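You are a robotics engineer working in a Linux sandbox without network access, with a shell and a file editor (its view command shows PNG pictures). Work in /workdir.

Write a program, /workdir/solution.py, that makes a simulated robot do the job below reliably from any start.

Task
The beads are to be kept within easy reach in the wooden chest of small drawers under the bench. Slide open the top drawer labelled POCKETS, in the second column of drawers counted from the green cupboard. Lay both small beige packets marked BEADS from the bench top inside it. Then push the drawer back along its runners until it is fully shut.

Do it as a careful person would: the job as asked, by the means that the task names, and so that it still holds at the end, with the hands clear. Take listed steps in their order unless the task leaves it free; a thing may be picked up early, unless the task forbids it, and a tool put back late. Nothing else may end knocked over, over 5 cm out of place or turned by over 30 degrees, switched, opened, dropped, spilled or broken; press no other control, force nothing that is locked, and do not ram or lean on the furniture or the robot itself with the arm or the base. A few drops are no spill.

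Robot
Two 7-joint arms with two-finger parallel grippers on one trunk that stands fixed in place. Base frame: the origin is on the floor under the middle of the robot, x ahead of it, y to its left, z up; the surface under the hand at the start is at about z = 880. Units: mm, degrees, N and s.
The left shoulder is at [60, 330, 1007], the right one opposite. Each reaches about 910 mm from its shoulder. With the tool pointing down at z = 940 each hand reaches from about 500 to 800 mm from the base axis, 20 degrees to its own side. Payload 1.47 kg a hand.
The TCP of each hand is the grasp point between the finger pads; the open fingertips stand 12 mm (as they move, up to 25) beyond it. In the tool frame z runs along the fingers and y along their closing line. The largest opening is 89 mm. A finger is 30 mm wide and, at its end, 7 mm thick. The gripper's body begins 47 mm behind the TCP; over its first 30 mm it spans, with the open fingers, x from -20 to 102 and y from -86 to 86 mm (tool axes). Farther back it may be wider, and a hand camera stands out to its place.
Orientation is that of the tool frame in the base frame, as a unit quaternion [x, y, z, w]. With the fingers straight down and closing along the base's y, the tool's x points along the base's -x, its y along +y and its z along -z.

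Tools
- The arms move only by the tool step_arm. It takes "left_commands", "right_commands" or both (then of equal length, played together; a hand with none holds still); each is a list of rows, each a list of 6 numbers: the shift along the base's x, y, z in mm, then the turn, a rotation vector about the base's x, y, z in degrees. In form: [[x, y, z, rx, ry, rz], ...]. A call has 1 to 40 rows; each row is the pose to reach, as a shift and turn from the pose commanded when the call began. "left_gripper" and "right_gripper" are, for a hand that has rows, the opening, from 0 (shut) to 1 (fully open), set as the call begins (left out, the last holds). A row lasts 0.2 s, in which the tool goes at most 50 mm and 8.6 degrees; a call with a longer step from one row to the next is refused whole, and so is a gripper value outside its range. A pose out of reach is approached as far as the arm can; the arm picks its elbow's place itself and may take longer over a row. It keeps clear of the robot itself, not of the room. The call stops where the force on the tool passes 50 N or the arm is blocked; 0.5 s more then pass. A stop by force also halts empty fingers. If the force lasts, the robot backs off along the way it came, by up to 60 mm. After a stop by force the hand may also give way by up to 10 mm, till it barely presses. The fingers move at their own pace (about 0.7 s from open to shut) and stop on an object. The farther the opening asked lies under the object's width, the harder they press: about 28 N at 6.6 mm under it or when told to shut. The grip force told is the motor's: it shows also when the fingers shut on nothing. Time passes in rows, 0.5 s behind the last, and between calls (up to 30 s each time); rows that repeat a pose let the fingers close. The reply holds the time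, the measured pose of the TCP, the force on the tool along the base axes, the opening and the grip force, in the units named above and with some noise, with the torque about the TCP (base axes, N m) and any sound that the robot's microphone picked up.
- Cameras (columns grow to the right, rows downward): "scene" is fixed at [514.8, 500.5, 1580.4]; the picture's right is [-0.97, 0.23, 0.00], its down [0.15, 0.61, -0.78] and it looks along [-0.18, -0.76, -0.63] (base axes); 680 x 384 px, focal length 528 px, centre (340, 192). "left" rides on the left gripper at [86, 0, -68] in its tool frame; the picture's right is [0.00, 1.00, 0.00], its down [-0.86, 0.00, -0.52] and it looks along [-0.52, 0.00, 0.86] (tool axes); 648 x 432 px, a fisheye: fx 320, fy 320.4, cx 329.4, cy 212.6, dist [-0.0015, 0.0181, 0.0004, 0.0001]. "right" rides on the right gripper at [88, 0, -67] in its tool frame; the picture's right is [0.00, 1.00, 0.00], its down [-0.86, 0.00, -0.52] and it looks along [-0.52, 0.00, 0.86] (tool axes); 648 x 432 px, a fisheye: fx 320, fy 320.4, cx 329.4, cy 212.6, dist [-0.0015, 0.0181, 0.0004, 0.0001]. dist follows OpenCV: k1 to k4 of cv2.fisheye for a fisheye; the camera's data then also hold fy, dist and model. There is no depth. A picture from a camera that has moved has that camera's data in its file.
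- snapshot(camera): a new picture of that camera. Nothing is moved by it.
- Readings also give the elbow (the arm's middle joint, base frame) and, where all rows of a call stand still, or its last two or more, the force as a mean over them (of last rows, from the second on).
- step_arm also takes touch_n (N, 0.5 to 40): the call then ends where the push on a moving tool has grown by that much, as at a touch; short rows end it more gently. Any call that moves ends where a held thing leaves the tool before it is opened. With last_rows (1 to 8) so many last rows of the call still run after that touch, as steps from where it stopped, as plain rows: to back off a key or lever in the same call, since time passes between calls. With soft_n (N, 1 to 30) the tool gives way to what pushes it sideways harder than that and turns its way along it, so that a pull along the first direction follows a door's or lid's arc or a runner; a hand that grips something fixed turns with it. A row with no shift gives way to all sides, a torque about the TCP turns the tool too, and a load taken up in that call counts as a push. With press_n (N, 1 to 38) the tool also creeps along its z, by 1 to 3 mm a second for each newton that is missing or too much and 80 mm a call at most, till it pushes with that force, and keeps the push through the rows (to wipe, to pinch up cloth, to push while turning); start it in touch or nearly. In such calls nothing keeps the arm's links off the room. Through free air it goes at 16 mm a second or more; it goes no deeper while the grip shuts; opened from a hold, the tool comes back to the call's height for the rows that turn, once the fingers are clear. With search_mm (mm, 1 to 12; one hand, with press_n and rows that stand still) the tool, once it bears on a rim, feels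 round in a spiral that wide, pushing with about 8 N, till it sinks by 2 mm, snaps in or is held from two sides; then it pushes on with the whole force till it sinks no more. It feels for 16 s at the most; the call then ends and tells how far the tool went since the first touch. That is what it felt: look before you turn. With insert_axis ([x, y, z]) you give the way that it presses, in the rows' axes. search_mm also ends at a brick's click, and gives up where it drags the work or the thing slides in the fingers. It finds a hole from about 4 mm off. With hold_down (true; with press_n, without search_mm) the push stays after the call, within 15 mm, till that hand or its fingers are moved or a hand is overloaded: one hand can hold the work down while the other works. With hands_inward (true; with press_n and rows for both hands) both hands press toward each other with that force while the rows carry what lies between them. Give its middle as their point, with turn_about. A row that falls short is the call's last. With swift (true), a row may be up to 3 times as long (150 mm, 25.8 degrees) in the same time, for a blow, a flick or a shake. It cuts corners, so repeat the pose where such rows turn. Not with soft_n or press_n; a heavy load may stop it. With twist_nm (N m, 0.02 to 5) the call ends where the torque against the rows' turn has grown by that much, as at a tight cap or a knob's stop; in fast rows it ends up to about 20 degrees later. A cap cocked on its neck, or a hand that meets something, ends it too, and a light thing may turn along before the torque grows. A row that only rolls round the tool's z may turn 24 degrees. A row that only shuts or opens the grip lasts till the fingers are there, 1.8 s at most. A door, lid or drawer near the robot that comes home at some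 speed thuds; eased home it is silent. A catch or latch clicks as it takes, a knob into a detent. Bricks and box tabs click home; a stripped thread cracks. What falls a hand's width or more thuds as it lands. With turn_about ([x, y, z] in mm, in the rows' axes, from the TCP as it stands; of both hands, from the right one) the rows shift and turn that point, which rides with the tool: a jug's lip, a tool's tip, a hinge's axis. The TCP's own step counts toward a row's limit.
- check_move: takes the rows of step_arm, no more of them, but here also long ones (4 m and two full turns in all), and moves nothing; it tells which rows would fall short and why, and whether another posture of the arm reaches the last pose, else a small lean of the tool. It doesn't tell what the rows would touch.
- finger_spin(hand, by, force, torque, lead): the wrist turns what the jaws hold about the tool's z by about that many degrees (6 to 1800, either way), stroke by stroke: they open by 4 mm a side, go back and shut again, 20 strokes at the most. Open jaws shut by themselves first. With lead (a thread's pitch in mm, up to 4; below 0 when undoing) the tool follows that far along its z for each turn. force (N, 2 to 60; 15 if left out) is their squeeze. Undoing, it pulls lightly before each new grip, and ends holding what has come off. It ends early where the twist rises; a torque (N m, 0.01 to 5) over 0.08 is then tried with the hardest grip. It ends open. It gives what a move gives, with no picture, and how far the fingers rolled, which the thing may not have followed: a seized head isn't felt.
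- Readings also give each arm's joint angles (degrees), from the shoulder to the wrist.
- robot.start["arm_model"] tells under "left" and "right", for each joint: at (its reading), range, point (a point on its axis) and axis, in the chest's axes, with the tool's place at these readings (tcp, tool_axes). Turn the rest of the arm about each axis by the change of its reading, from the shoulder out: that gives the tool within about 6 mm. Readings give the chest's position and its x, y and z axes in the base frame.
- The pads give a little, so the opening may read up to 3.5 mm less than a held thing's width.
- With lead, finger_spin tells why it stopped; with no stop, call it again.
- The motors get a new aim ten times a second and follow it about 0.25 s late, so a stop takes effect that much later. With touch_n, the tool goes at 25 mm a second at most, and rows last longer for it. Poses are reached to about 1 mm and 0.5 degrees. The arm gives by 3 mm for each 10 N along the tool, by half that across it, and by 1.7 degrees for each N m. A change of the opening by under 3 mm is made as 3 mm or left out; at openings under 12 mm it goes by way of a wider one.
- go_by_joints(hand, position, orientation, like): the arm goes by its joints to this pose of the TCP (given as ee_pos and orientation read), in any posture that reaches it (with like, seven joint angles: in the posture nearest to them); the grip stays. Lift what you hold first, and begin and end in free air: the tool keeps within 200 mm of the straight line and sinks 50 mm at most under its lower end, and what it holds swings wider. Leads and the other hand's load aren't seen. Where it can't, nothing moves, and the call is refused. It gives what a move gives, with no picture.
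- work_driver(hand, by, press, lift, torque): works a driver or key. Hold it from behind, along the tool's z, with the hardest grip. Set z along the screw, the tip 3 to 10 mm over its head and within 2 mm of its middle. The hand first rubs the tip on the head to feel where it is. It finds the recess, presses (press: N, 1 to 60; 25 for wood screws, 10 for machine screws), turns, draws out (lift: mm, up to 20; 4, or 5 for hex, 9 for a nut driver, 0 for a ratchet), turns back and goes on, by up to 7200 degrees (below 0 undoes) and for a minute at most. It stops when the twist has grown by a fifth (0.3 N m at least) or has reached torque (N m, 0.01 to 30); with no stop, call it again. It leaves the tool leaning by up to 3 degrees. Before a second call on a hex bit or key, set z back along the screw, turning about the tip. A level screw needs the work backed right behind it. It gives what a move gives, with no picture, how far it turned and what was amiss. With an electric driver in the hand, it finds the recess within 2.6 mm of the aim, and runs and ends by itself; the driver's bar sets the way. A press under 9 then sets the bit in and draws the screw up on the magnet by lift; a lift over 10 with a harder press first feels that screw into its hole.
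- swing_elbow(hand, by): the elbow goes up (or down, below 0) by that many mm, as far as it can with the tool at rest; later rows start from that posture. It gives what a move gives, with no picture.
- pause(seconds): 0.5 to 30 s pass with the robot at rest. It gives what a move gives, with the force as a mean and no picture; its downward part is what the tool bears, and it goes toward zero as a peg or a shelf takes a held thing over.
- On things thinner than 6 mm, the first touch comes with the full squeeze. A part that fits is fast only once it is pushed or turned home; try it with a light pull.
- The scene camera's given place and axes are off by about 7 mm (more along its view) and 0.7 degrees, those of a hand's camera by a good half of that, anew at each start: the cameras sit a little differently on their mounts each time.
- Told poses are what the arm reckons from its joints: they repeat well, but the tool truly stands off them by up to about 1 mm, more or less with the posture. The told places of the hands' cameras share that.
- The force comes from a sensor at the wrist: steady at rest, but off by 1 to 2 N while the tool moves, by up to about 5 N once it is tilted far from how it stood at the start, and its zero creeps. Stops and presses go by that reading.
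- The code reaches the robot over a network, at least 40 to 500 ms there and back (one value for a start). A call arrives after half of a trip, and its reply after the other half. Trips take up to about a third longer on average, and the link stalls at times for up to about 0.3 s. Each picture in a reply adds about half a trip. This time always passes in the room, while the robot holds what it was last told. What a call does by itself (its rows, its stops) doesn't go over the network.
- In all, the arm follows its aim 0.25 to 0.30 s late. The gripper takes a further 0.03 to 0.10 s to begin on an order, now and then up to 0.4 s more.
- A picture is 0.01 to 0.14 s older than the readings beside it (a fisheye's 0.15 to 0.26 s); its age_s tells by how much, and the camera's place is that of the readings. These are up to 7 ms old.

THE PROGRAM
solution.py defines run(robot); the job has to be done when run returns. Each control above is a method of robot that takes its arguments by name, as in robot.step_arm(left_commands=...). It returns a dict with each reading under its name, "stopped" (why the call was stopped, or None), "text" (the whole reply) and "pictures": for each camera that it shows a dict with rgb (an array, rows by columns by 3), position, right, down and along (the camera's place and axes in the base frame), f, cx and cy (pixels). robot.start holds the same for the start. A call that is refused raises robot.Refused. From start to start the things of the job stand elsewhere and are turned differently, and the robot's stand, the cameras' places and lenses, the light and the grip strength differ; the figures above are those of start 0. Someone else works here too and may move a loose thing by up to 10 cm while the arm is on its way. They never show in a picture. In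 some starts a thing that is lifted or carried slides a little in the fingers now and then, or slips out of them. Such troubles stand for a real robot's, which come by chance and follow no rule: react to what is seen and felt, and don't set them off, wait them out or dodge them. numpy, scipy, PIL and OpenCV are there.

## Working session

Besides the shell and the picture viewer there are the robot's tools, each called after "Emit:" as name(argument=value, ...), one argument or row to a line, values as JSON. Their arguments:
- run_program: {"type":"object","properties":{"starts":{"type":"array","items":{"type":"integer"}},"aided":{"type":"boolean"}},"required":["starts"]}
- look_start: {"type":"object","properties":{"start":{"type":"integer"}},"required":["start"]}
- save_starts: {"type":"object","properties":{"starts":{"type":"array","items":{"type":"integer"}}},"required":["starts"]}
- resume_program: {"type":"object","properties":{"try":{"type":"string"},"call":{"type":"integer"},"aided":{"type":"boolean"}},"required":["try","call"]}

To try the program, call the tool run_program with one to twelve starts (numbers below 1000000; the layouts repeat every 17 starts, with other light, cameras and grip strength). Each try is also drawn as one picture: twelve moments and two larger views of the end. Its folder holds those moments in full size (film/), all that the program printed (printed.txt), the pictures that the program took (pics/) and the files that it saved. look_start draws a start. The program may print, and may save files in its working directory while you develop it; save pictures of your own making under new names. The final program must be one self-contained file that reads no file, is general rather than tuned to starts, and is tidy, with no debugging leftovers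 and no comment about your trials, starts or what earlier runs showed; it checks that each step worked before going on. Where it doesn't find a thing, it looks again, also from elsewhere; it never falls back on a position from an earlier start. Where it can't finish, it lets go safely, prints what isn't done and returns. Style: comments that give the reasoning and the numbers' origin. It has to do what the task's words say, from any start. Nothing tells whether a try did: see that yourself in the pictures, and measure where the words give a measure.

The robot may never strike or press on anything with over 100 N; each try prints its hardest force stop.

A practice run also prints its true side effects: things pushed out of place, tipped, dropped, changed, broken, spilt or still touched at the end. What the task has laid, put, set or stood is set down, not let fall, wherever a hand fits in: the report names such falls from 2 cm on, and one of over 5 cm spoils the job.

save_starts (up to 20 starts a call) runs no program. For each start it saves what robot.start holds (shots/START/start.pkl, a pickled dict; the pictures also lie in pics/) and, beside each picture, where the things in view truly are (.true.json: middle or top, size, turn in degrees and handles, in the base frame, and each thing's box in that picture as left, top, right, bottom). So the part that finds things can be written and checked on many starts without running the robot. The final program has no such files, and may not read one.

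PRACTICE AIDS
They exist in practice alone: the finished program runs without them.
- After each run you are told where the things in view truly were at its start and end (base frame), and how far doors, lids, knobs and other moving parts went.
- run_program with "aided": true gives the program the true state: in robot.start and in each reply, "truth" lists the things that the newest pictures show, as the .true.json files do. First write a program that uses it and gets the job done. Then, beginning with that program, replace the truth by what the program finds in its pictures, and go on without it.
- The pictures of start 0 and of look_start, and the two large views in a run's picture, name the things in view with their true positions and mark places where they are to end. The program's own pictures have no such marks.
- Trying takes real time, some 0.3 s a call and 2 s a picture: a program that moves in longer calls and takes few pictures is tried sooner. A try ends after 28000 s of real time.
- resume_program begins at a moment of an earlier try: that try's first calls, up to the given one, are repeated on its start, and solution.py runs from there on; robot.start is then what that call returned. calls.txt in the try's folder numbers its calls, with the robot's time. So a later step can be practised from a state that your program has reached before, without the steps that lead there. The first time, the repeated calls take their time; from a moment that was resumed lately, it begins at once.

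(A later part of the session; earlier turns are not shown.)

View /tmp/a208.png

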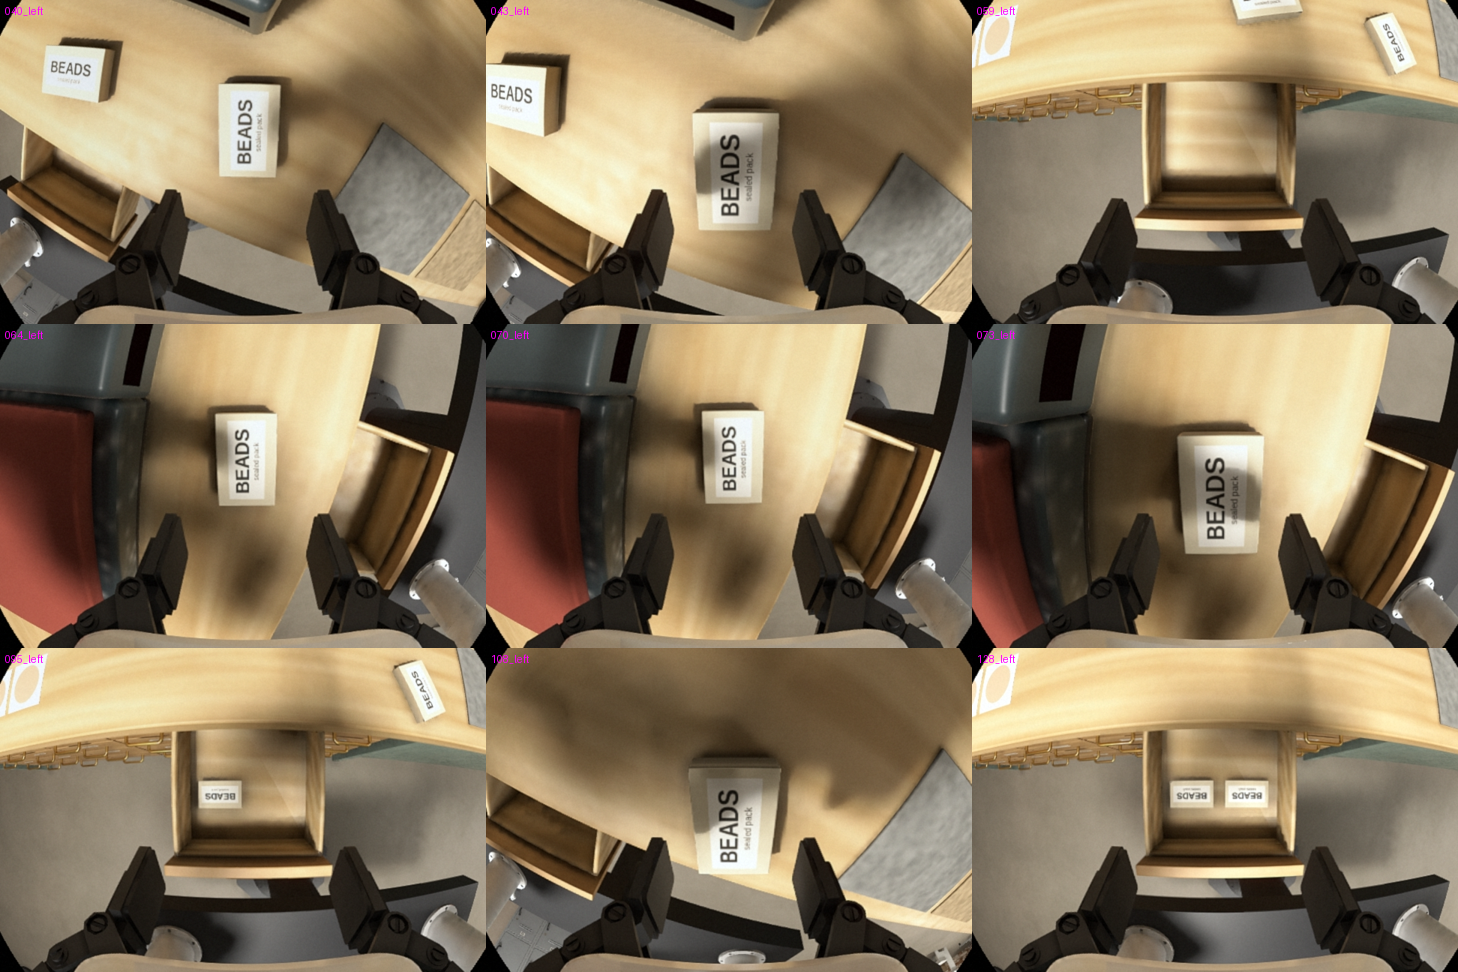

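View /tmp/a218.png

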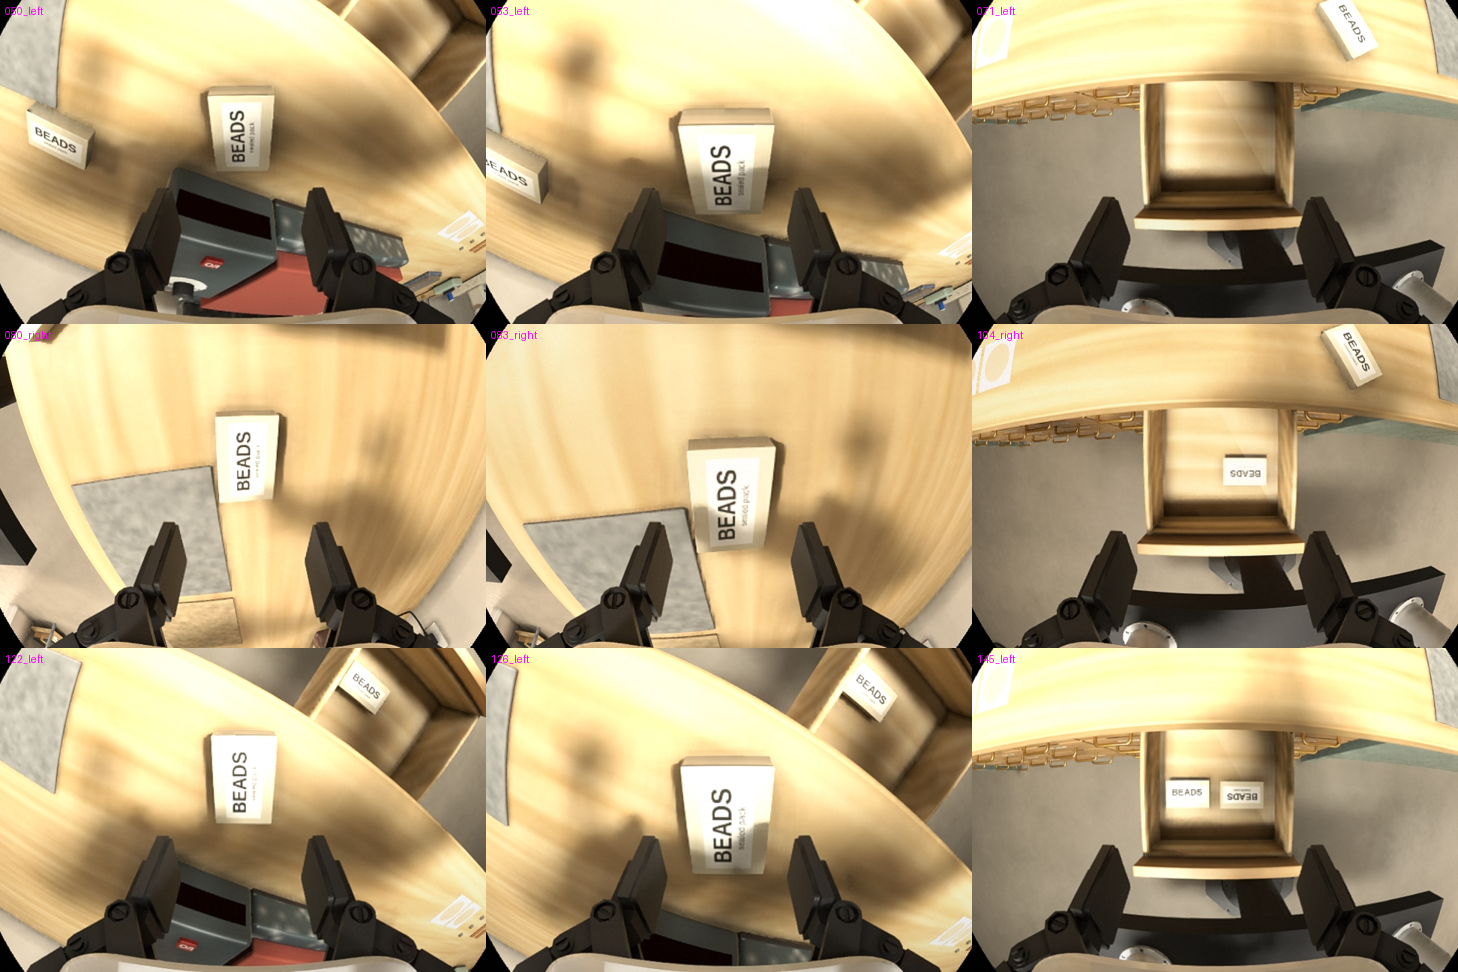

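```bash
cd /workdir; sed -n 1,330p solution.py
```

```text
"""Open the POCKETS drawer, lay both BEADS packets in it, and shut it again.

Everything is found with the two hand cameras and by touch; the scene camera is
not used, because the arms often block its view. Units are mm, degrees and N.

Most of the work is done in the *bench frame*: its origin lies on the floor under
the middle of the shut drawer's handle, x points into the bench, y to the left
along it and z up. A *pose* is (x, y, z, yaw, roll, pitch), see tool_axes().
"""
import itertools
from collections import namedtuple

import cv2
import numpy as np
from scipy.ndimage import map_coordinates, maximum_filter
from scipy.spatial.transform import Rotation

# Sizes of the furniture, measured by touch and in rectified pictures.
BENCH_Z = 880.0           # the bench top, as the task gives it
BENCH_THICKNESS = 40.0
EDGE_X = -30.0            # the bench top overhangs the handle's bar
FRONT_X = 30.0            # the drawer's front stands this far behind the bar
COLUMN_PITCH = 260.5
LABEL_Z = 776.5           # labels of the top row
ROW_PITCH = 151.0
LABEL_SIZE = (70.0, 20.0)
BAR_Z = 743.0
BAR_THICKNESS = 10.0
FLOOR_Z = 699.0           # the drawer's floor
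INNER_FRONT_X = 57.0      # inside of the drawer's front wall, from the bar
PACKET = (80.0, 50.0, 18.0)
PRESS_Z = 960.0           # the top of the heat press's front part; its key is 7 mm higher
CLEAR_Z = 1020.0          # with the TCP this high, the fingers pass over that and its dial

# Outline of an open finger as its own camera sees it (tool frame, the +y finger).
FINGER_OUTLINE = np.array([
    [-13.1, 43.9, -25.6], [-13.1, 44.3, 10.0], [14.9, 43.2, 8.0], [15.9, 46.0, 9.6],
    [15.9, 51.4, 9.5], [15.9, 51.5, -5.8], [15.9, 52.4, -7.4], [15.9, 52.6, -27.7]])
FULL_OPENING = 89.0

UP = np.array([0.0, 0.0, 1.0])


class Failed(Exception):
    """A step did not work, also when it was tried again."""


def heading(degrees):
    """The level unit vector at this angle from the x axis."""
    return np.array([np.cos(np.radians(degrees)), np.sin(np.radians(degrees)), 0.0])


def wrap(degrees, period=360.0):
    return (degrees + period / 2) % period - period / 2


def tool_axes(yaw, roll, pitch):
    """The tool's axes as columns. With no roll or pitch the fingers point down and
    the camera stands out towards heading(yaw). Roll tips them along their closing
    line; pitch then turns them about that line, towards the camera."""
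    return Rotation.from_euler("ZXY", [yaw, 180 + roll, pitch], degrees=True).as_matrix()


def tip_length(opening):
    """How far the fingertips stand beyond the TCP: they swing forward as they shut."""
    return float(np.interp(opening, [0, 30, 50, 64, 89], [24.2, 24.2, 22.5, 20.0, 12.0]))


def fingertips(angles, opening):
    """The outer corners of both fingertips, from the TCP, for a tool at these angles."""
    corners = itertools.product((-15, 15), (-opening / 2 - 7, opening / 2 + 7), [tip_length(opening)])
    return np.array(list(corners)) @ tool_axes(*angles).T


class Frame:
    """A level frame, placed in the base frame."""

    def __init__(self, origin=(0.0, 0.0, 0.0), yaw=0.0):
        self.origin, self.yaw = np.array(origin, float), yaw
        self.axes = np.column_stack([heading(yaw), heading(yaw + 90), UP])

    def to_base(self, points):
        return np.asarray(points, float) @ self.axes.T + self.origin

    def from_base(self, points):
        return (np.asarray(points, float) - self.origin) @ self.axes

    def pose(self, point, yaw, roll=0.0, pitch=0.0):
        """A pose of this frame as a pose of the base frame."""
        return np.r_[self.to_base(point), yaw + self.yaw, roll, pitch]

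    def shifted(self, x, y):
        return Frame(self.to_base([x, y, 0.0]), self.yaw)


# ----------------------------------------------------------------------------------
# Pictures
# ----------------------------------------------------------------------------------

class View:
    """One fisheye picture of a hand camera, with the hand's own parts masked."""

    def __init__(self, picture, tcp, axes, opening, mount_error=(0.0, 0.0, 0.0)):
        self.picture, self.tcp, self.axes = picture, tcp, axes
        self.position = picture["position"] + axes @ np.asarray(mount_error)
        self.camera_axes = np.column_stack([picture[k] for k in ("right", "down", "along")])
        # In logarithms, shade and exposure only add a constant.
        self.log = np.log(picture["rgb"].astype(np.float32) + 8)
        self.bright = np.percentile(self.log[..., 1], 90)  # the lit bench top, where it is in view
        self.clear = self._clear_pixels(opening)

    def project(self, points):
        x, y, z = np.moveaxis((points - self.position) @ self.camera_axes, -1, 0)
        off_axis = np.hypot(x, y) + 1e-9
        angle = np.arctan2(off_axis, z)
        bent = angle * np.polyval([*self.picture["dist"][::-1], 1.0], angle ** 2) / off_axis
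        return np.stack([self.picture["cx"] + self.picture["f"] * bent * x,
                         self.picture["cy"] + self.picture["fy"] * bent * y], -1)

    def project_tool(self, points):
        return self.project(self.tcp + points @ self.axes.T)

    def _clear_pixels(self, opening):
        rows, columns = np.indices(self.log.shape[:2])
        # The lens's image circle ends about 350 px from its centre.
        radius = np.hypot(columns - self.picture["cx"], rows - self.picture["cy"])
        clear = (radius < 345).astype(np.float32)
        pad, tip = opening / 2, tip_length(opening)
        finger = ((-17, 18), (pad - 3, pad + 11), (tip - 42, tip))
        linkage = ((-17, 18), (pad - 3, pad + 45), (-70, tip - 38))
        body = ((-30, 30), (-5, 56), (-70, -42))
        for box, side in itertools.product((finger, linkage, body), (1, -1)):
            corners = np.array(list(itertools.product(*box))) * [1, side, 1]
            cv2.fillConvexPoly(clear, cv2.convexHull(self.project_tool(corners).astype(np.int32)), 0)
        return clear

    def sample(self, points):
        """Log colours at a 2-D array of base-frame points, and which of them are seen."""
        pixels = self.project(points).astype(np.float32)
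        return (cv2.remap(self.log, pixels, None, cv2.INTER_LINEAR, borderMode=cv2.BORDER_REPLICATE),
                cv2.remap(self.clear, pixels, None, cv2.INTER_LINEAR) > 0.99)


def paleness(colours):
    """Blue over red: about -0.6 on wood, -0.3 on a packet, 0 on a label, in any shade."""
    return colours[..., 2] - colours[..., 0]


def inkiness(colours):
    """Darkness of marks up to 13 pixels wide: print stays, and the hand's shadow goes."""
    return cv2.morphologyEx(colours[..., 1], cv2.MORPH_BLACKHAT,
                            cv2.getStructuringElement(cv2.MORPH_ELLIPSE, (13, 13)))


def span(low, high, step):
    return np.arange(low, high + step / 2, step, dtype=float)


def level_grid(xs, ys, z):
    """Points of a level plane as seen from above: x to the right, y growing with the row."""
    return np.stack(np.broadcast_arrays(xs[None, :], ys[:, None], float(z)), -1)


def upright_grid(x, ys, zs):
    return np.stack(np.broadcast_arrays(float(x), ys[None, :], zs[:, None]), -1)


def mount_error(view):
    """How far the camera sits from its told place (tool axes), and how well that fits.

    The error is some 4 mm, too much for a 10 mm bar. The open black fingers are a
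    target at a known place: the camera is shifted until their outline lies on a
    step from dark to bright all round.
    """
    points, tangents = [], []
    for side in (1, -1):
        outline = FINGER_OUTLINE * [1, side, 1]
        for a, b in zip(outline, outline[1:]):
            count = max(2, int(np.linalg.norm(b - a) / 1.5))
            points += [a + (b - a) * (i + 0.5) / count for i in range(count)]
            tangents += [(b - a) * side] * count
    points = np.array(points)
    tangents = view.project_tool(points + 0.01 * np.array(tangents)) - view.project_tool(points)
    outward = tangents[:, ::-1] * [1, -1] / np.linalg.norm(tangents, axis=1)[:, None]
    brightness = cv2.GaussianBlur(view.log.max(axis=2), (0, 0), 0.8)
    error = np.zeros(3)
    for step, count, pixels in ((1.5, 9, 3.0), (0.5, 4, 1.5), (0.2, 3, 1.5)):
        trials = error + step * np.array(list(itertools.product(range(-count, count + 1), repeat=3)))
        at = view.project_tool(points - trials[:, None])
        outside, inside = (map_coordinates(brightness, (at + s * outward).T[::-1], order=1, mode="nearest")
                           for s in (pixels, -pixels))
        fits = np.tanh((outside - inside) / 0.5).mean(axis=0)
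        error = trials[fits.argmax()]
    return error, fits.max()


def correlate(image, template, mask, noise):
    """Normalised correlation with a masked template, at every pixel. Contrast below
    `noise` scores low, so that blank wood matches nothing."""
    weights = (mask / mask.sum()).astype(np.float32)
    template = template - (template * weights).sum()
    template /= np.sqrt((template ** 2 * weights).sum())
    image = image - image.mean()
    variance = cv2.filter2D(image ** 2, -1, weights) - cv2.filter2D(image, -1, weights) ** 2
    return cv2.filter2D(image, -1, (template * weights).astype(np.float32)) / np.sqrt(
        np.maximum(variance, 0) + noise ** 2)


def inside(along, across, length, width, soft):
    """1 within a centred rectangle and 0 outside it, with an edge `soft` mm wide."""
    depth = np.minimum(length / 2 - np.abs(along), width / 2 - np.abs(across))
    return np.clip(0.5 + depth / soft, 0, 1)


def lettering(word, along, up, length, height, blur):
    """Ink (0 to 1) of a centred word in bold capitals, at the given places of its label."""
    ink = np.zeros((200, 900), np.uint8)
    cv2.putText(ink, word, (20, 150), cv2.FONT_HERSHEY_SIMPLEX, 4, 255, 16)
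    x, y, w, h = cv2.boundingRect(ink)
    ink = cv2.GaussianBlur(ink.astype(np.float32) / 255, (0, 0), blur * w / length, sigmaY=blur * h / height)
    return map_coordinates(ink, [y - 0.5 + h * (0.5 - up / height), x - 0.5 + w * (0.5 + along / length)], order=1)


# ----------------------------------------------------------------------------------
# Finding the bench, the drawer and the packets
# ----------------------------------------------------------------------------------

def edge_strength(views, yaw, distances):
    """How much each line across heading(yaw) looks like the bench's front edge.

    Going into the bench the picture turns brighter twice: from the shaded fronts
    to the board's face, and from that to its top. Steps are capped, so that length
    counts rather than contrast.
    """
    frame, strength = Frame(yaw=yaw), np.zeros(len(distances))
    for view in views:
        camera = frame.from_base(view.position)
        for z in (BENCH_Z, BENCH_Z - BENCH_THICKNESS):
            line = frame.to_base(level_grid(distances, camera[1] + span(-400, 400, 20), z))
            (near, near_seen), (far, far_seen) = (view.sample(line + s * frame.axes[:, 0]) for s in (-2.5, 2.5))
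            wood = paleness(far) < -0.15
            steps = np.tanh((far - near)[..., 0] / 0.15) * (near_seen & far_seen & wood)
            strength += steps.sum(axis=0) * ((distances > camera[0]) | (z == BENCH_Z))
    return strength


def find_bench(views):
    """A frame whose x axis meets the bench edge squarely at EDGE_X, or None."""
    yaw, distance = 0.0, 600.0
    for yaws, distances in ((span(-75, 75, 1.0), span(-400, 400, 4.0)),
                            (span(-1.5, 1.5, 0.1), span(-16, 16, 0.5))):
        table = np.array([edge_strength(views, yaw + a, distance + distances) for a in yaws])
        row, column = np.unravel_index(table.argmax(), table.shape)
        yaw, distance = yaw + yaws[row], distance + distances[column]
    # One edge seen over a third of the searched length is the least to go by.
    return Frame(heading(yaw) * (distance - EDGE_X), yaw) if table.max() > 14 else None


def find_column(views, bench):
    """y of the second column of drawers from the green cupboard, or None.

    The white labels give the columns' places, and the colour of the fronts tells
    where the cupboard ends and the chest begins.
    """
    step = 2.0
    ys, zs = span(-1400, 1400, step), span(420, 800, step)
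    rows = [np.abs(zs - (LABEL_Z - i * ROW_PITCH)).argmin() for i in range(3)]
    along, up = np.meshgrid(span(-50, 50, step), span(-18, 18, step))
    label = inside(along, up, *LABEL_SIZE, soft=6)
    labels, green, wood, seen = np.zeros((4, len(ys)))
    for view in views:
        if bench.from_base(view.position)[0] > EDGE_X - 100:
            continue  # the bench top hides the fronts from here
        colours, clear = view.sample(bench.to_base(upright_grid(FRONT_X, ys, zs)))
        match = correlate(paleness(colours), label, np.ones_like(label), 0.05) * clear
        labels += (np.maximum(maximum_filter(match, (9, 1))[rows], 0) ** 2).sum(axis=0)
        clear &= (zs < 680)[:, None]  # higher up, the overhang may be in the way
        greenness = colours[..., 1] - colours[..., 0]
        green += ((greenness > -0.06) & clear).sum(axis=0)
        wood += ((greenness < -0.13) & clear).sum(axis=0)
        seen += clear.sum(axis=0)

    def share(counts, low, high):
        part = (ys > min(low, high)) & (ys < max(low, high))
        return counts[part].sum() / (seen[part].sum() + 1000)

    comb = sum(np.interp(ys + i * COLUMN_PITCH, ys, labels) for i in range(-5, 6))
    phase = ys[np.where(np.abs(ys) <= COLUMN_PITCH / 2, comb, 0).argmax()]
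    best, found = 0.0, None
    for y, towards in itertools.product(phase + COLUMN_PITCH * span(-3, 3, 1), (-1, 1)):
        border = y + towards * 1.5 * COLUMN_PITCH
        cupboard, chest = share(green, border, border + towards * 400), share(wood, y, border)
        if min(cupboard, chest) > 0.4 and cupboard + chest > best:
            best, found = cupboard + chest, y
    return found


def find_label(view, bench, front):
    """The middle of the POCKETS label on a drawer front within 40 mm of x = front, or None.

    The label's height is known, so the line of sight to it tells how far out the
    drawer stands. That is good to 10 mm only: where it agrees with `front`, that holds.
    """
    step = 0.7
    along, up = np.meshgrid(span(42, -42, -step), span(-14, 14, step))  # it reads towards -y
    paper = inside(along, up, *LABEL_SIZE, soft=2)
    ink = lettering("POCKETS", along, up, 58.5, 9.0, 0.8)
    best, point = 0.0, None
    for x in front + span(-40, 40, 5):
        grid = upright_grid(x, span(-90, 90, step), LABEL_Z + span(-28, 28, step))
        colours, clear = view.sample(bench.to_base(grid))
        is_label = clear & (correlate(paleness(colours), paper, np.ones_like(paper), 0.02) > 0.6)
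        # Only the band of the letters is compared, or any word would fit fairly well.
        match = correlate(inkiness(colours), ink, inside(along, up, 66, 9, 1), 0.02) * is_label
        if match.max() > best:
            best, point = match.max(), grid[np.unravel_index(match.argmax(), match.shape)]
    if best < 0.55:  # between a sharp match (0.85) and another word's chance likeness (0.4)
        return None
    camera = bench.from_base(view.position)
    sight = point - camera
    point = camera + sight * (LABEL_Z - camera[2]) / sight[2]
    return point if abs(point[0] - front) > 12 else camera + sight * (front - camera[0]) / sight[0]


def is_covered(views, bench, points):
    """Which points over the bench may lie inside the heat press. A point is free once the
    bench was seen through it or right under it; one that was never in view counts as free."""
    places = bench.to_base([points, points * [1, 1, 0] + BENCH_Z * UP])
    seen, free = np.zeros(len(points), bool), points[:, 0] < EDGE_X + 10
    for view in (view for view in views if view.position[2] > PRESS_Z + 25):
```

```bash
cd /workdir; sed -n 330,720p solution.py
```

```text
    for view in (view for view in views if view.position[2] > PRESS_Z + 25):
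        colours, clear = view.sample(places)
        # The press is darker than the lit bench by 0.5 or more; felt, film and packets are
        # not. Shaded wood is as dark, but deeper in colour than slate and greener than red.
        shaded_wood = (paleness(colours) < -0.52) & (colours[..., 1] - colours[..., 0] > -0.45)
        flat = shaded_wood | (colours[..., 1] > view.bright - 0.42)
        seen, free = seen | clear[1], free | (clear & flat).any(axis=0)
    return seen & ~free


Packet = namedtuple("Packet", "centre yaw score")


def packet_matches(colours, step, yaws):
    """Matches, at every step-th pixel of a level 1 mm grid, with a packet whose length
    lies along each of the yaws: a pale top, a white label of 67 x 32 mm, and on that the
    word, 55 x 11 mm and 4 mm off the middle. Both colour and word have to fit."""
    pale, dark = (cv2.GaussianBlur(image, (0, 0), 0.7 * step)[::step, ::step]
                  for image in (paleness(colours), inkiness(colours)))
    x, y = np.meshgrid(*[span(-60, 60, step)] * 2)
    length, width, _ = PACKET
    matches = []
    for c, s, _ in map(heading, yaws):
        along, up = c * x + s * y, c * y - s * x
        top = inside(along, up, length, width, 3) + inside(along, up, 67, 32, 3)
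        colour = correlate(pale, top, inside(along, up, length + 14, width + 14, step), 0.02)
        ink = lettering("BEADS", along, up - 4, 55, 11, step)
        word = correlate(dark, ink, inside(along, up, 66, 31, step), 0.02)
        matches.append(np.sqrt(np.maximum(colour, 0) * np.maximum(word, 0)))
    return np.array(matches)


def find_packets(view, bench, xs, ys, floor):
    """The packets that lie at height `floor` within the ranges xs and ys, best first."""
    grid = level_grid(span(xs[0] - 40, xs[1] + 40, 1), span(ys[0] - 40, ys[1] + 40, 1), floor + PACKET[2])
    colours, clear = view.sample(bench.to_base(grid))
    yaws = span(0, 350, 10)
    matches = packet_matches(colours, 2, yaws)
    best = np.pad((matches.max(axis=0) * clear[::2, ::2])[20:-20, 20:-20], 20)
    packets = []
    for row, column in np.argwhere((best == maximum_filter(best, 21)) & (best > 0.55)):
        close = level_grid(span(-56, 56, 1), span(-56, 56, 1), 0) + grid[2 * row, 2 * column]
        near = yaws[matches[:, row, column].argmax()] + span(-8, 8, 1)
        fine = packet_matches(view.sample(bench.to_base(close))[0], 1, near)[:, 50:63, 50:63]
        turn, i, j = np.unravel_index(fine.argmax(), fine.shape)
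        if fine.max() > 0.68:  # between a sharp match (0.85) and a plain pale patch (0.6)
            packets.append(Packet(close[50 + i, 50 + j], near[turn], fine.max()))
    return sorted(packets, key=lambda packet: -packet.score)


# ----------------------------------------------------------------------------------
# Arms
# ----------------------------------------------------------------------------------

# From the arm model: the wrist's pivot lies 247 mm behind the TCP and 76 mm to the
# side, and upper arm and forearm together are 649 mm long.
WRIST_BACK, WRIST_SIDE, ARM_LENGTH = 247.0, 76.0, 649.0
ARM_FOLDED = 230.0  # shoulder to wrist, with the elbow near its stop
# A resting hand stands out to its own side, above all that lies on the bench, so that
# neither it nor its elbow is in the other arm's way.
PARK_BEARING, PARK_RADIUS, PARK_Z = 60.0, 380.0, 1060.0


def raised(pose, z):
    return np.r_[pose[:2], z, pose[3:]]


def interpolate(start, poses, step, turn):
    """Poses on the straight way through `poses`, `step` mm and `turn` degrees apart at most."""
    path = []
    for goal in poses:
        change = goal - start
        count = int(np.ceil(max(np.linalg.norm(change[:3]) / step, np.abs(change[3:]).sum() / turn, 1)))
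        path += [start + change * (i + 1) / count for i in range(count)]
        start = goal
    return path


class Hand:
    """One arm with its gripper and camera. Its poses are in the base frame.

    Yaw is not wrapped but counts whole turns, so that moving from one yaw to the
    next never takes the wrist through its stop, which lies where the camera points
    back at the shoulder.
    """

    def __init__(self, robot, name):
        self.robot, self.name, self.reply = robot, name, robot.start
        model = robot.start["arm_model"][name]
        self.shoulder = np.add(robot.start["chest position"], model["point"][0])
        # The first and the last joint are upright at the start; these are their senses.
        self.senses = np.sign([model["axis"][0][2], model["axis"][6][2]])
        wrist = self.senses[1] * self.read("joint angles")[6]
        self.pose = np.r_[self.read("ee_pos"), self.bearing(self.read("ee_pos")) + wrist, 0, 0]
        self.pose = self.measured()
        self.parked = False
        self.mount_error, self.mount_fit = np.zeros(3), 0.0

    def read(self, what):
        return np.array(self.reply[f"{self.name}_{what}"])

    def axes(self):
        return Rotation.from_quat(self.read("orientation")).as_matrix()

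    def measured(self):
        yaw, roll, pitch = Rotation.from_matrix(self.axes() * [1, -1, -1]).as_euler("ZXY", degrees=True)
        return np.r_[self.read("ee_pos"), self.pose[3] + wrap(yaw - self.pose[3]), roll, -pitch]

    def distance(self, pose):
        """How far the hand is from a pose, with a turn counted at an arm of 100 mm."""
        return np.linalg.norm(pose[:3] - self.read("ee_pos")) + 100 * np.linalg.norm(
            tool_axes(*pose[3:]) - self.axes()) / np.sqrt(2)

    def bearing(self, point):
        return np.degrees(np.arctan2(point[1] - self.shoulder[1], point[0] - self.shoulder[0]))

    def wrist_turn(self, pose):
        return pose[3] - self.bearing(pose)

    def wound(self, pose):
        """The same pose, with the count of turns that keeps the wrist within its stops."""
        return np.r_[pose[:3], self.bearing(pose) + wrap(self.wrist_turn(pose)), pose[4:]]

    def margin(self, poses):
        """By how much these poses spare the arm from being fully stretched or folded."""
        stretches = [self.stretch(pose) for pose in poses]
        return min(ARM_LENGTH - max(stretches), min(stretches) - ARM_FOLDED)

    def stretch(self, pose):
        """The distance from shoulder to wrist that this pose needs."""
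        along = tool_axes(*pose[3:])[:, 2]
        offset = pose[:3] - WRIST_BACK * along - self.shoulder
        return np.hypot(offset @ along, np.linalg.norm(np.cross(offset, along)) - WRIST_SIDE)

    def view_of(self, reply):
        """The reply's picture. The mount is measured anew until the fingers' outline
        was seen well, since a dark ground may hide part of it."""
        state = (reply["pictures"][self.name], self.read("ee_pos"), self.axes(), self.read("width"))
        if self.mount_fit < 0.75 and self.read("width") > FULL_OPENING - 1:
            error, fit = mount_error(View(*state))
            if fit > max(self.mount_fit, 0.5):
                self.mount_error, self.mount_fit = error, fit
        return View(*state, self.mount_error)

    def look(self):
        self.reply = self.robot.pause(seconds=0.5)  # a picture is up to 0.26 s old
        return self.view_of(self.robot.snapshot(camera=self.name))

    def commands(self, path):
        back = tool_axes(*self.pose[3:]).T
        rows, last = [], np.zeros(3)
        for pose in path:
            turn = Rotation.from_matrix(tool_axes(*pose[3:]) @ back).as_rotvec(degrees=True)
            if np.linalg.norm(turn - last) > 180:  # past half a turn, go on the same way round
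                turn *= 1 - 360 / np.linalg.norm(turn)
            rows.append(np.r_[pose[:3] - self.pose[:3], turn].tolist())
            last = turn
        return {f"{self.name}_commands": rows}

    def can_reach(self, poses):
        """Whether the arm gets through these poses without meeting a limit or the robot."""
        step, turn = 40.0, 8.0
        while len(path := interpolate(self.pose, poses, step, turn)) > 40:
            step, turn = 1.1 * step, 1.1 * turn
        try:
            return "fall short" not in self.robot.check_move(**self.commands(path))["text"]
        except self.robot.Refused:
            return False

    def move(self, *poses, step=40.0, turn=8.0, opening=None, touch=None):
        """Go through the poses, `step` mm to a row of 0.2 s. False if the move ended
        early: by a touch of `touch` N, a stop, a lost load or the arm's limits."""
        self.parked = False
        options = {} if touch is None else {"touch_n": touch}
        if opening is not None:
            options[f"{self.name}_gripper"] = min(opening / FULL_OPENING, 1.0)
        path = interpolate(self.pose, poses, step, turn)
        while path:
            # A row's turn is counted from the call's start: keep it under half a turn.
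            count = sum(np.abs(pose[3:] - self.pose[3:]).sum() < 170 for pose in path[:40])
            part, path = path[:count], path[count:]
            self.reply = self.robot.step_arm(**self.commands(part), **options)
            if self.reply["stopped"] or "out of reach" in self.reply["text"]:
                # The robot's aim then lies on the rows' line, as far along as the tool got.
                self.pose = min(interpolate(self.pose, part, 0.2, 0.2), key=self.distance)
                return False
            self.pose = part[-1]
            options.pop(f"{self.name}_gripper", None)
        return True

    def go(self, *poses, **options):
        """A move through free air, which has to arrive; at the end of the arm's reach,
        within 15 mm."""
        if not self.move(*poses, **options) and (self.reply["stopped"] or self.distance(poses[-1]) > 15):
            raise Failed(f"the {self.name} hand did not get there: {self.reply['stopped'] or 'out of reach'}")
        # After a stop, the robot's aim may differ from what was assumed here.
        if np.linalg.norm(self.read("ee_pos") - self.pose[:3]) > 2.0:
            self.reply = self.robot.pause(seconds=0.5)
            self.pose = self.measured()
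            self.move(poses[-1], step=10.0)

    def grip(self, opening):
        """Set the fingers, wait for them, and return the opening that they reached."""
        self.move(*[self.pose] * 3, opening=opening)
        return float(self.read("width"))

    def holds(self, width):
        """Whether the fingers press on something this wide. The pads give by up to 3.5 mm."""
        if self.read("grasp_force") <= 5:
            self.reply = self.robot.pause(seconds=0.5)  # the grip may have eased for a moment only
        return self.read("grasp_force") > 5 and -4.5 < self.read("width") - width < 6

    def upright(self, pose):
        """Go by joints to a pose in free air, with the elbow straight above the shoulder.
        Along straight ways the elbow drifts sideways, and would sink lower each time."""
        quaternion = Rotation.from_matrix(tool_axes(*pose[3:])).as_quat()
        first, last = self.senses * [self.bearing(pose), self.wrist_turn(pose)]
        try:
            self.reply = self.robot.go_by_joints(
                hand=self.name, position=pose[:3].tolist(), orientation=quaternion.tolist(),
                like=[float(first), 0, 0, 100, 0, 80, float(last)])
        except self.robot.Refused:
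            return  # nothing has moved, and the present posture has to do
        self.pose = pose
        if self.distance(pose) > 20:
            self.pose = self.measured()

    def park(self):
        if self.parked:
            return
        bearing = PARK_BEARING * np.sign(self.shoulder[1])
        wrist = np.clip(self.wrist_turn(self.pose), -90, 90)
        place = np.r_[(self.shoulder + PARK_RADIUS * heading(bearing))[:2], PARK_Z, bearing + wrist, 0, 0]
        if self.can_reach([place]):
            self.move(place)  # the straight way is the one known to be free
        self.upright(place)
        if self.distance(place) > 20:
            raise Failed(f"the {self.name} hand did not get to its resting place")
        self.parked = True

    def withdraw(self):
        """After a failure: let go, and leave for the resting place with care."""
        try:
            if self.read("grasp_force") > 5:
                self.grip(self.read("width") + 14)
            along = self.axes()[:, 2]
            if along[2] > -0.84:  # flatter than 57 degrees: the hand is at the drawer's front
                self.move(self.pose - np.r_[130 * along, 0, 0, 0], step=5.0, touch=15.0)
            if self.pose[2] < CLEAR_Z - 25:
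                self.move(raised(self.pose, CLEAR_Z), step=5.0, touch=15.0)
            if self.pose[2] >= CLEAR_Z - 25:
                self.park()
        except (Failed, self.robot.Refused) as reason:
            print(f"Not done: clearing the {self.name} hand ({reason}).")


# ----------------------------------------------------------------------------------
# The workplace
# ----------------------------------------------------------------------------------

class Cell:
    """The two arms, and what they have seen of the bench."""

    def __init__(self, robot):
        self.hands = [Hand(robot, name) for name in ("left", "right")]
        self.views = [hand.view_of(robot.start) for hand in self.hands]
        self.bench = None

    def look(self, hand):
        self.views.append(hand.look())
        return self.views[-1]

    def make_way_for(self, hand):
        for other in self.hands:
            if other is not hand:
                other.park()

    def park(self):
        for hand in self.hands:
            hand.park()

    def look_around(self, turn):
        """Further pictures of the furniture, from the resting places with the wrists turned."""
        self.park()
        for hand in self.hands:
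            hand.move(np.r_[hand.pose[:3], hand.bearing(hand.pose) + turn, 0, 25], opening=FULL_OPENING)
            self.look(hand)

    def find_frame(self):
        """Set up the bench frame from all pictures so far; False if they do not show it."""
        bench = find_bench(self.views)
        column = None if bench is None else find_column(self.views, bench)
        if column is not None:
            self.bench = bench.shifted(0, column)
        return column is not None


# ----------------------------------------------------------------------------------
# The drawer
# ----------------------------------------------------------------------------------

# Round a packet the gripper's knuckles span 153 mm. They have to pass between the
# drawer's front wall and the bench edge, which are (pull - 87) mm apart.
PULL, LEAST_PULL = 275.0, 250.0
SHUT = 1.5          # a touch is good to about 1 mm, as the told poses are
BAR_OPENING = 28.0  # 9 mm of play each side, and the upper finger still fits behind the bar
BAR_DEPTH = 10.0    # the TCP stays this short of the bar, so that the tips clear the front

HandleGrip = namedtuple("HandleGrip", "hand side pitch")


class Drawer:
    """Finds the POCKETS drawer and moves it by its handle."""

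    def __init__(self, cell):
        self.cell, self.grip, self.pulled = cell, None, 0.0

    def pose(self, pulled, back=0.0, grip=None):
        """The hand on the bar with the drawer this far out, or `back` mm short of it.

        One finger goes above the bar and one below, so the hand can turn about it.
        It slopes down by 30 degrees under the bench's overhang, and by 55 farther out,
        where a flatter hand would meet the robot's stand.
        """
        hand, side, pitch = grip or self.grip
        angles = (90.0 * side, (np.interp(pulled, [50, 200], [30, 55]) - 90) * side, pitch)
        point = np.array([-pulled, 0, BAR_Z]) - (BAR_DEPTH + back) * tool_axes(*angles)[:, 2]
        return hand.wound(self.cell.bench.pose(point, *angles))

    def way(self, start, end, grip=None):
        count = 2 + int(abs(end - start) / 40)
        return [self.pose(pulled, 0, grip) for pulled in np.linspace(start, end, count)]

    def way_out(self, pulled, grip=None):
        """From the bar back along the fingers till the overhang is cleared, then up and
        towards the hand's own side, away from the foot of the other arm. Far from the
        robot the hand keeps some of its slope, which spares the arm's reach."""
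        hand, side, _ = grip or self.grip
        off = self.pose(pulled, np.interp(pulled, [0, 200], [130, 60]), grip)
        aside = self.cell.bench.axes[:, 1] * 100 * np.sign(hand.shoulder[1])
        roll = -side * np.interp(pulled, [0, 200], [15, 0])
        return [off, np.r_[(off[:3] + aside)[:2], CLEAR_Z, off[3], roll, 0]]

    def choose_grip(self, to):
        """The hand and its attitude that move the drawer there most easily, or None. A grip
        that was used before comes first, as its touch of the shut drawer is known."""
        for hand in self.cell.hands:
            hand.grip(BAR_OPENING)  # the robot's check of a move goes by the present opening
        self.cell.park()
        options = []
        for grip in itertools.starmap(HandleGrip, itertools.product(self.cell.hands, (1, -1), (0, 15, -15))):
            # The aim runs up to 10 mm ahead of the hand.
            way = self.way(self.pulled, to + 10 * np.sign(to - self.pulled), grip)
            path = self.way_out(self.pulled, grip)[::-1] + way + self.way_out(to, grip)
            turn = max(abs(grip.hand.wrist_turn(pose)) for pose in way)
            cost = abs(grip.pitch) + turn / 5 - min(grip.hand.margin(way), 60)
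            options.append(((grip != self.grip, cost), grip, path))
        for _, grip, path in sorted(options, key=lambda option: option[0]):
            if grip.hand.can_reach(path):
                return grip
        return None

    def read_label(self):
        """Come before the drawer and find its label, from nearer by if need be."""
        hand = self.grip.hand
        off, above = self.way_out(self.pulled)
        if hand.parked:
            hand.go(above, opening=BAR_OPENING)
        for pose in (off, self.pose(self.pulled, 40)):
            hand.go(pose, step=25.0)
            label = find_label(self.cell.look(hand), self.cell.bench, FRONT_X - self.pulled)
            if label is not None:
                return label
        return None

    def feel_front(self):
        """How far out the shut or nearly shut drawer is, by a fingertip's touch above the bar."""
        hand = self.grip.hand
        hand.go(self.pose(0, 14), step=10.0)
        if hand.move(self.pose(0, -32), step=1.2, touch=3.0):
            raise Failed("the drawer's front was not felt")
        pose = hand.measured()
        tips = self.cell.bench.from_base(pose[:3] + fingertips(pose[3:], BAR_OPENING))
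        return FRONT_X - tips[:, 0].max()

    def find(self):
        """Find the drawer by its place, make sure of it by its label, and put the bench
        frame exactly on it. While that fails, the hands look from elsewhere."""
        for turn in (None, 60, -60, 0, 120, -120):
            if turn is not None:
                self.cell.look_around(turn)
```

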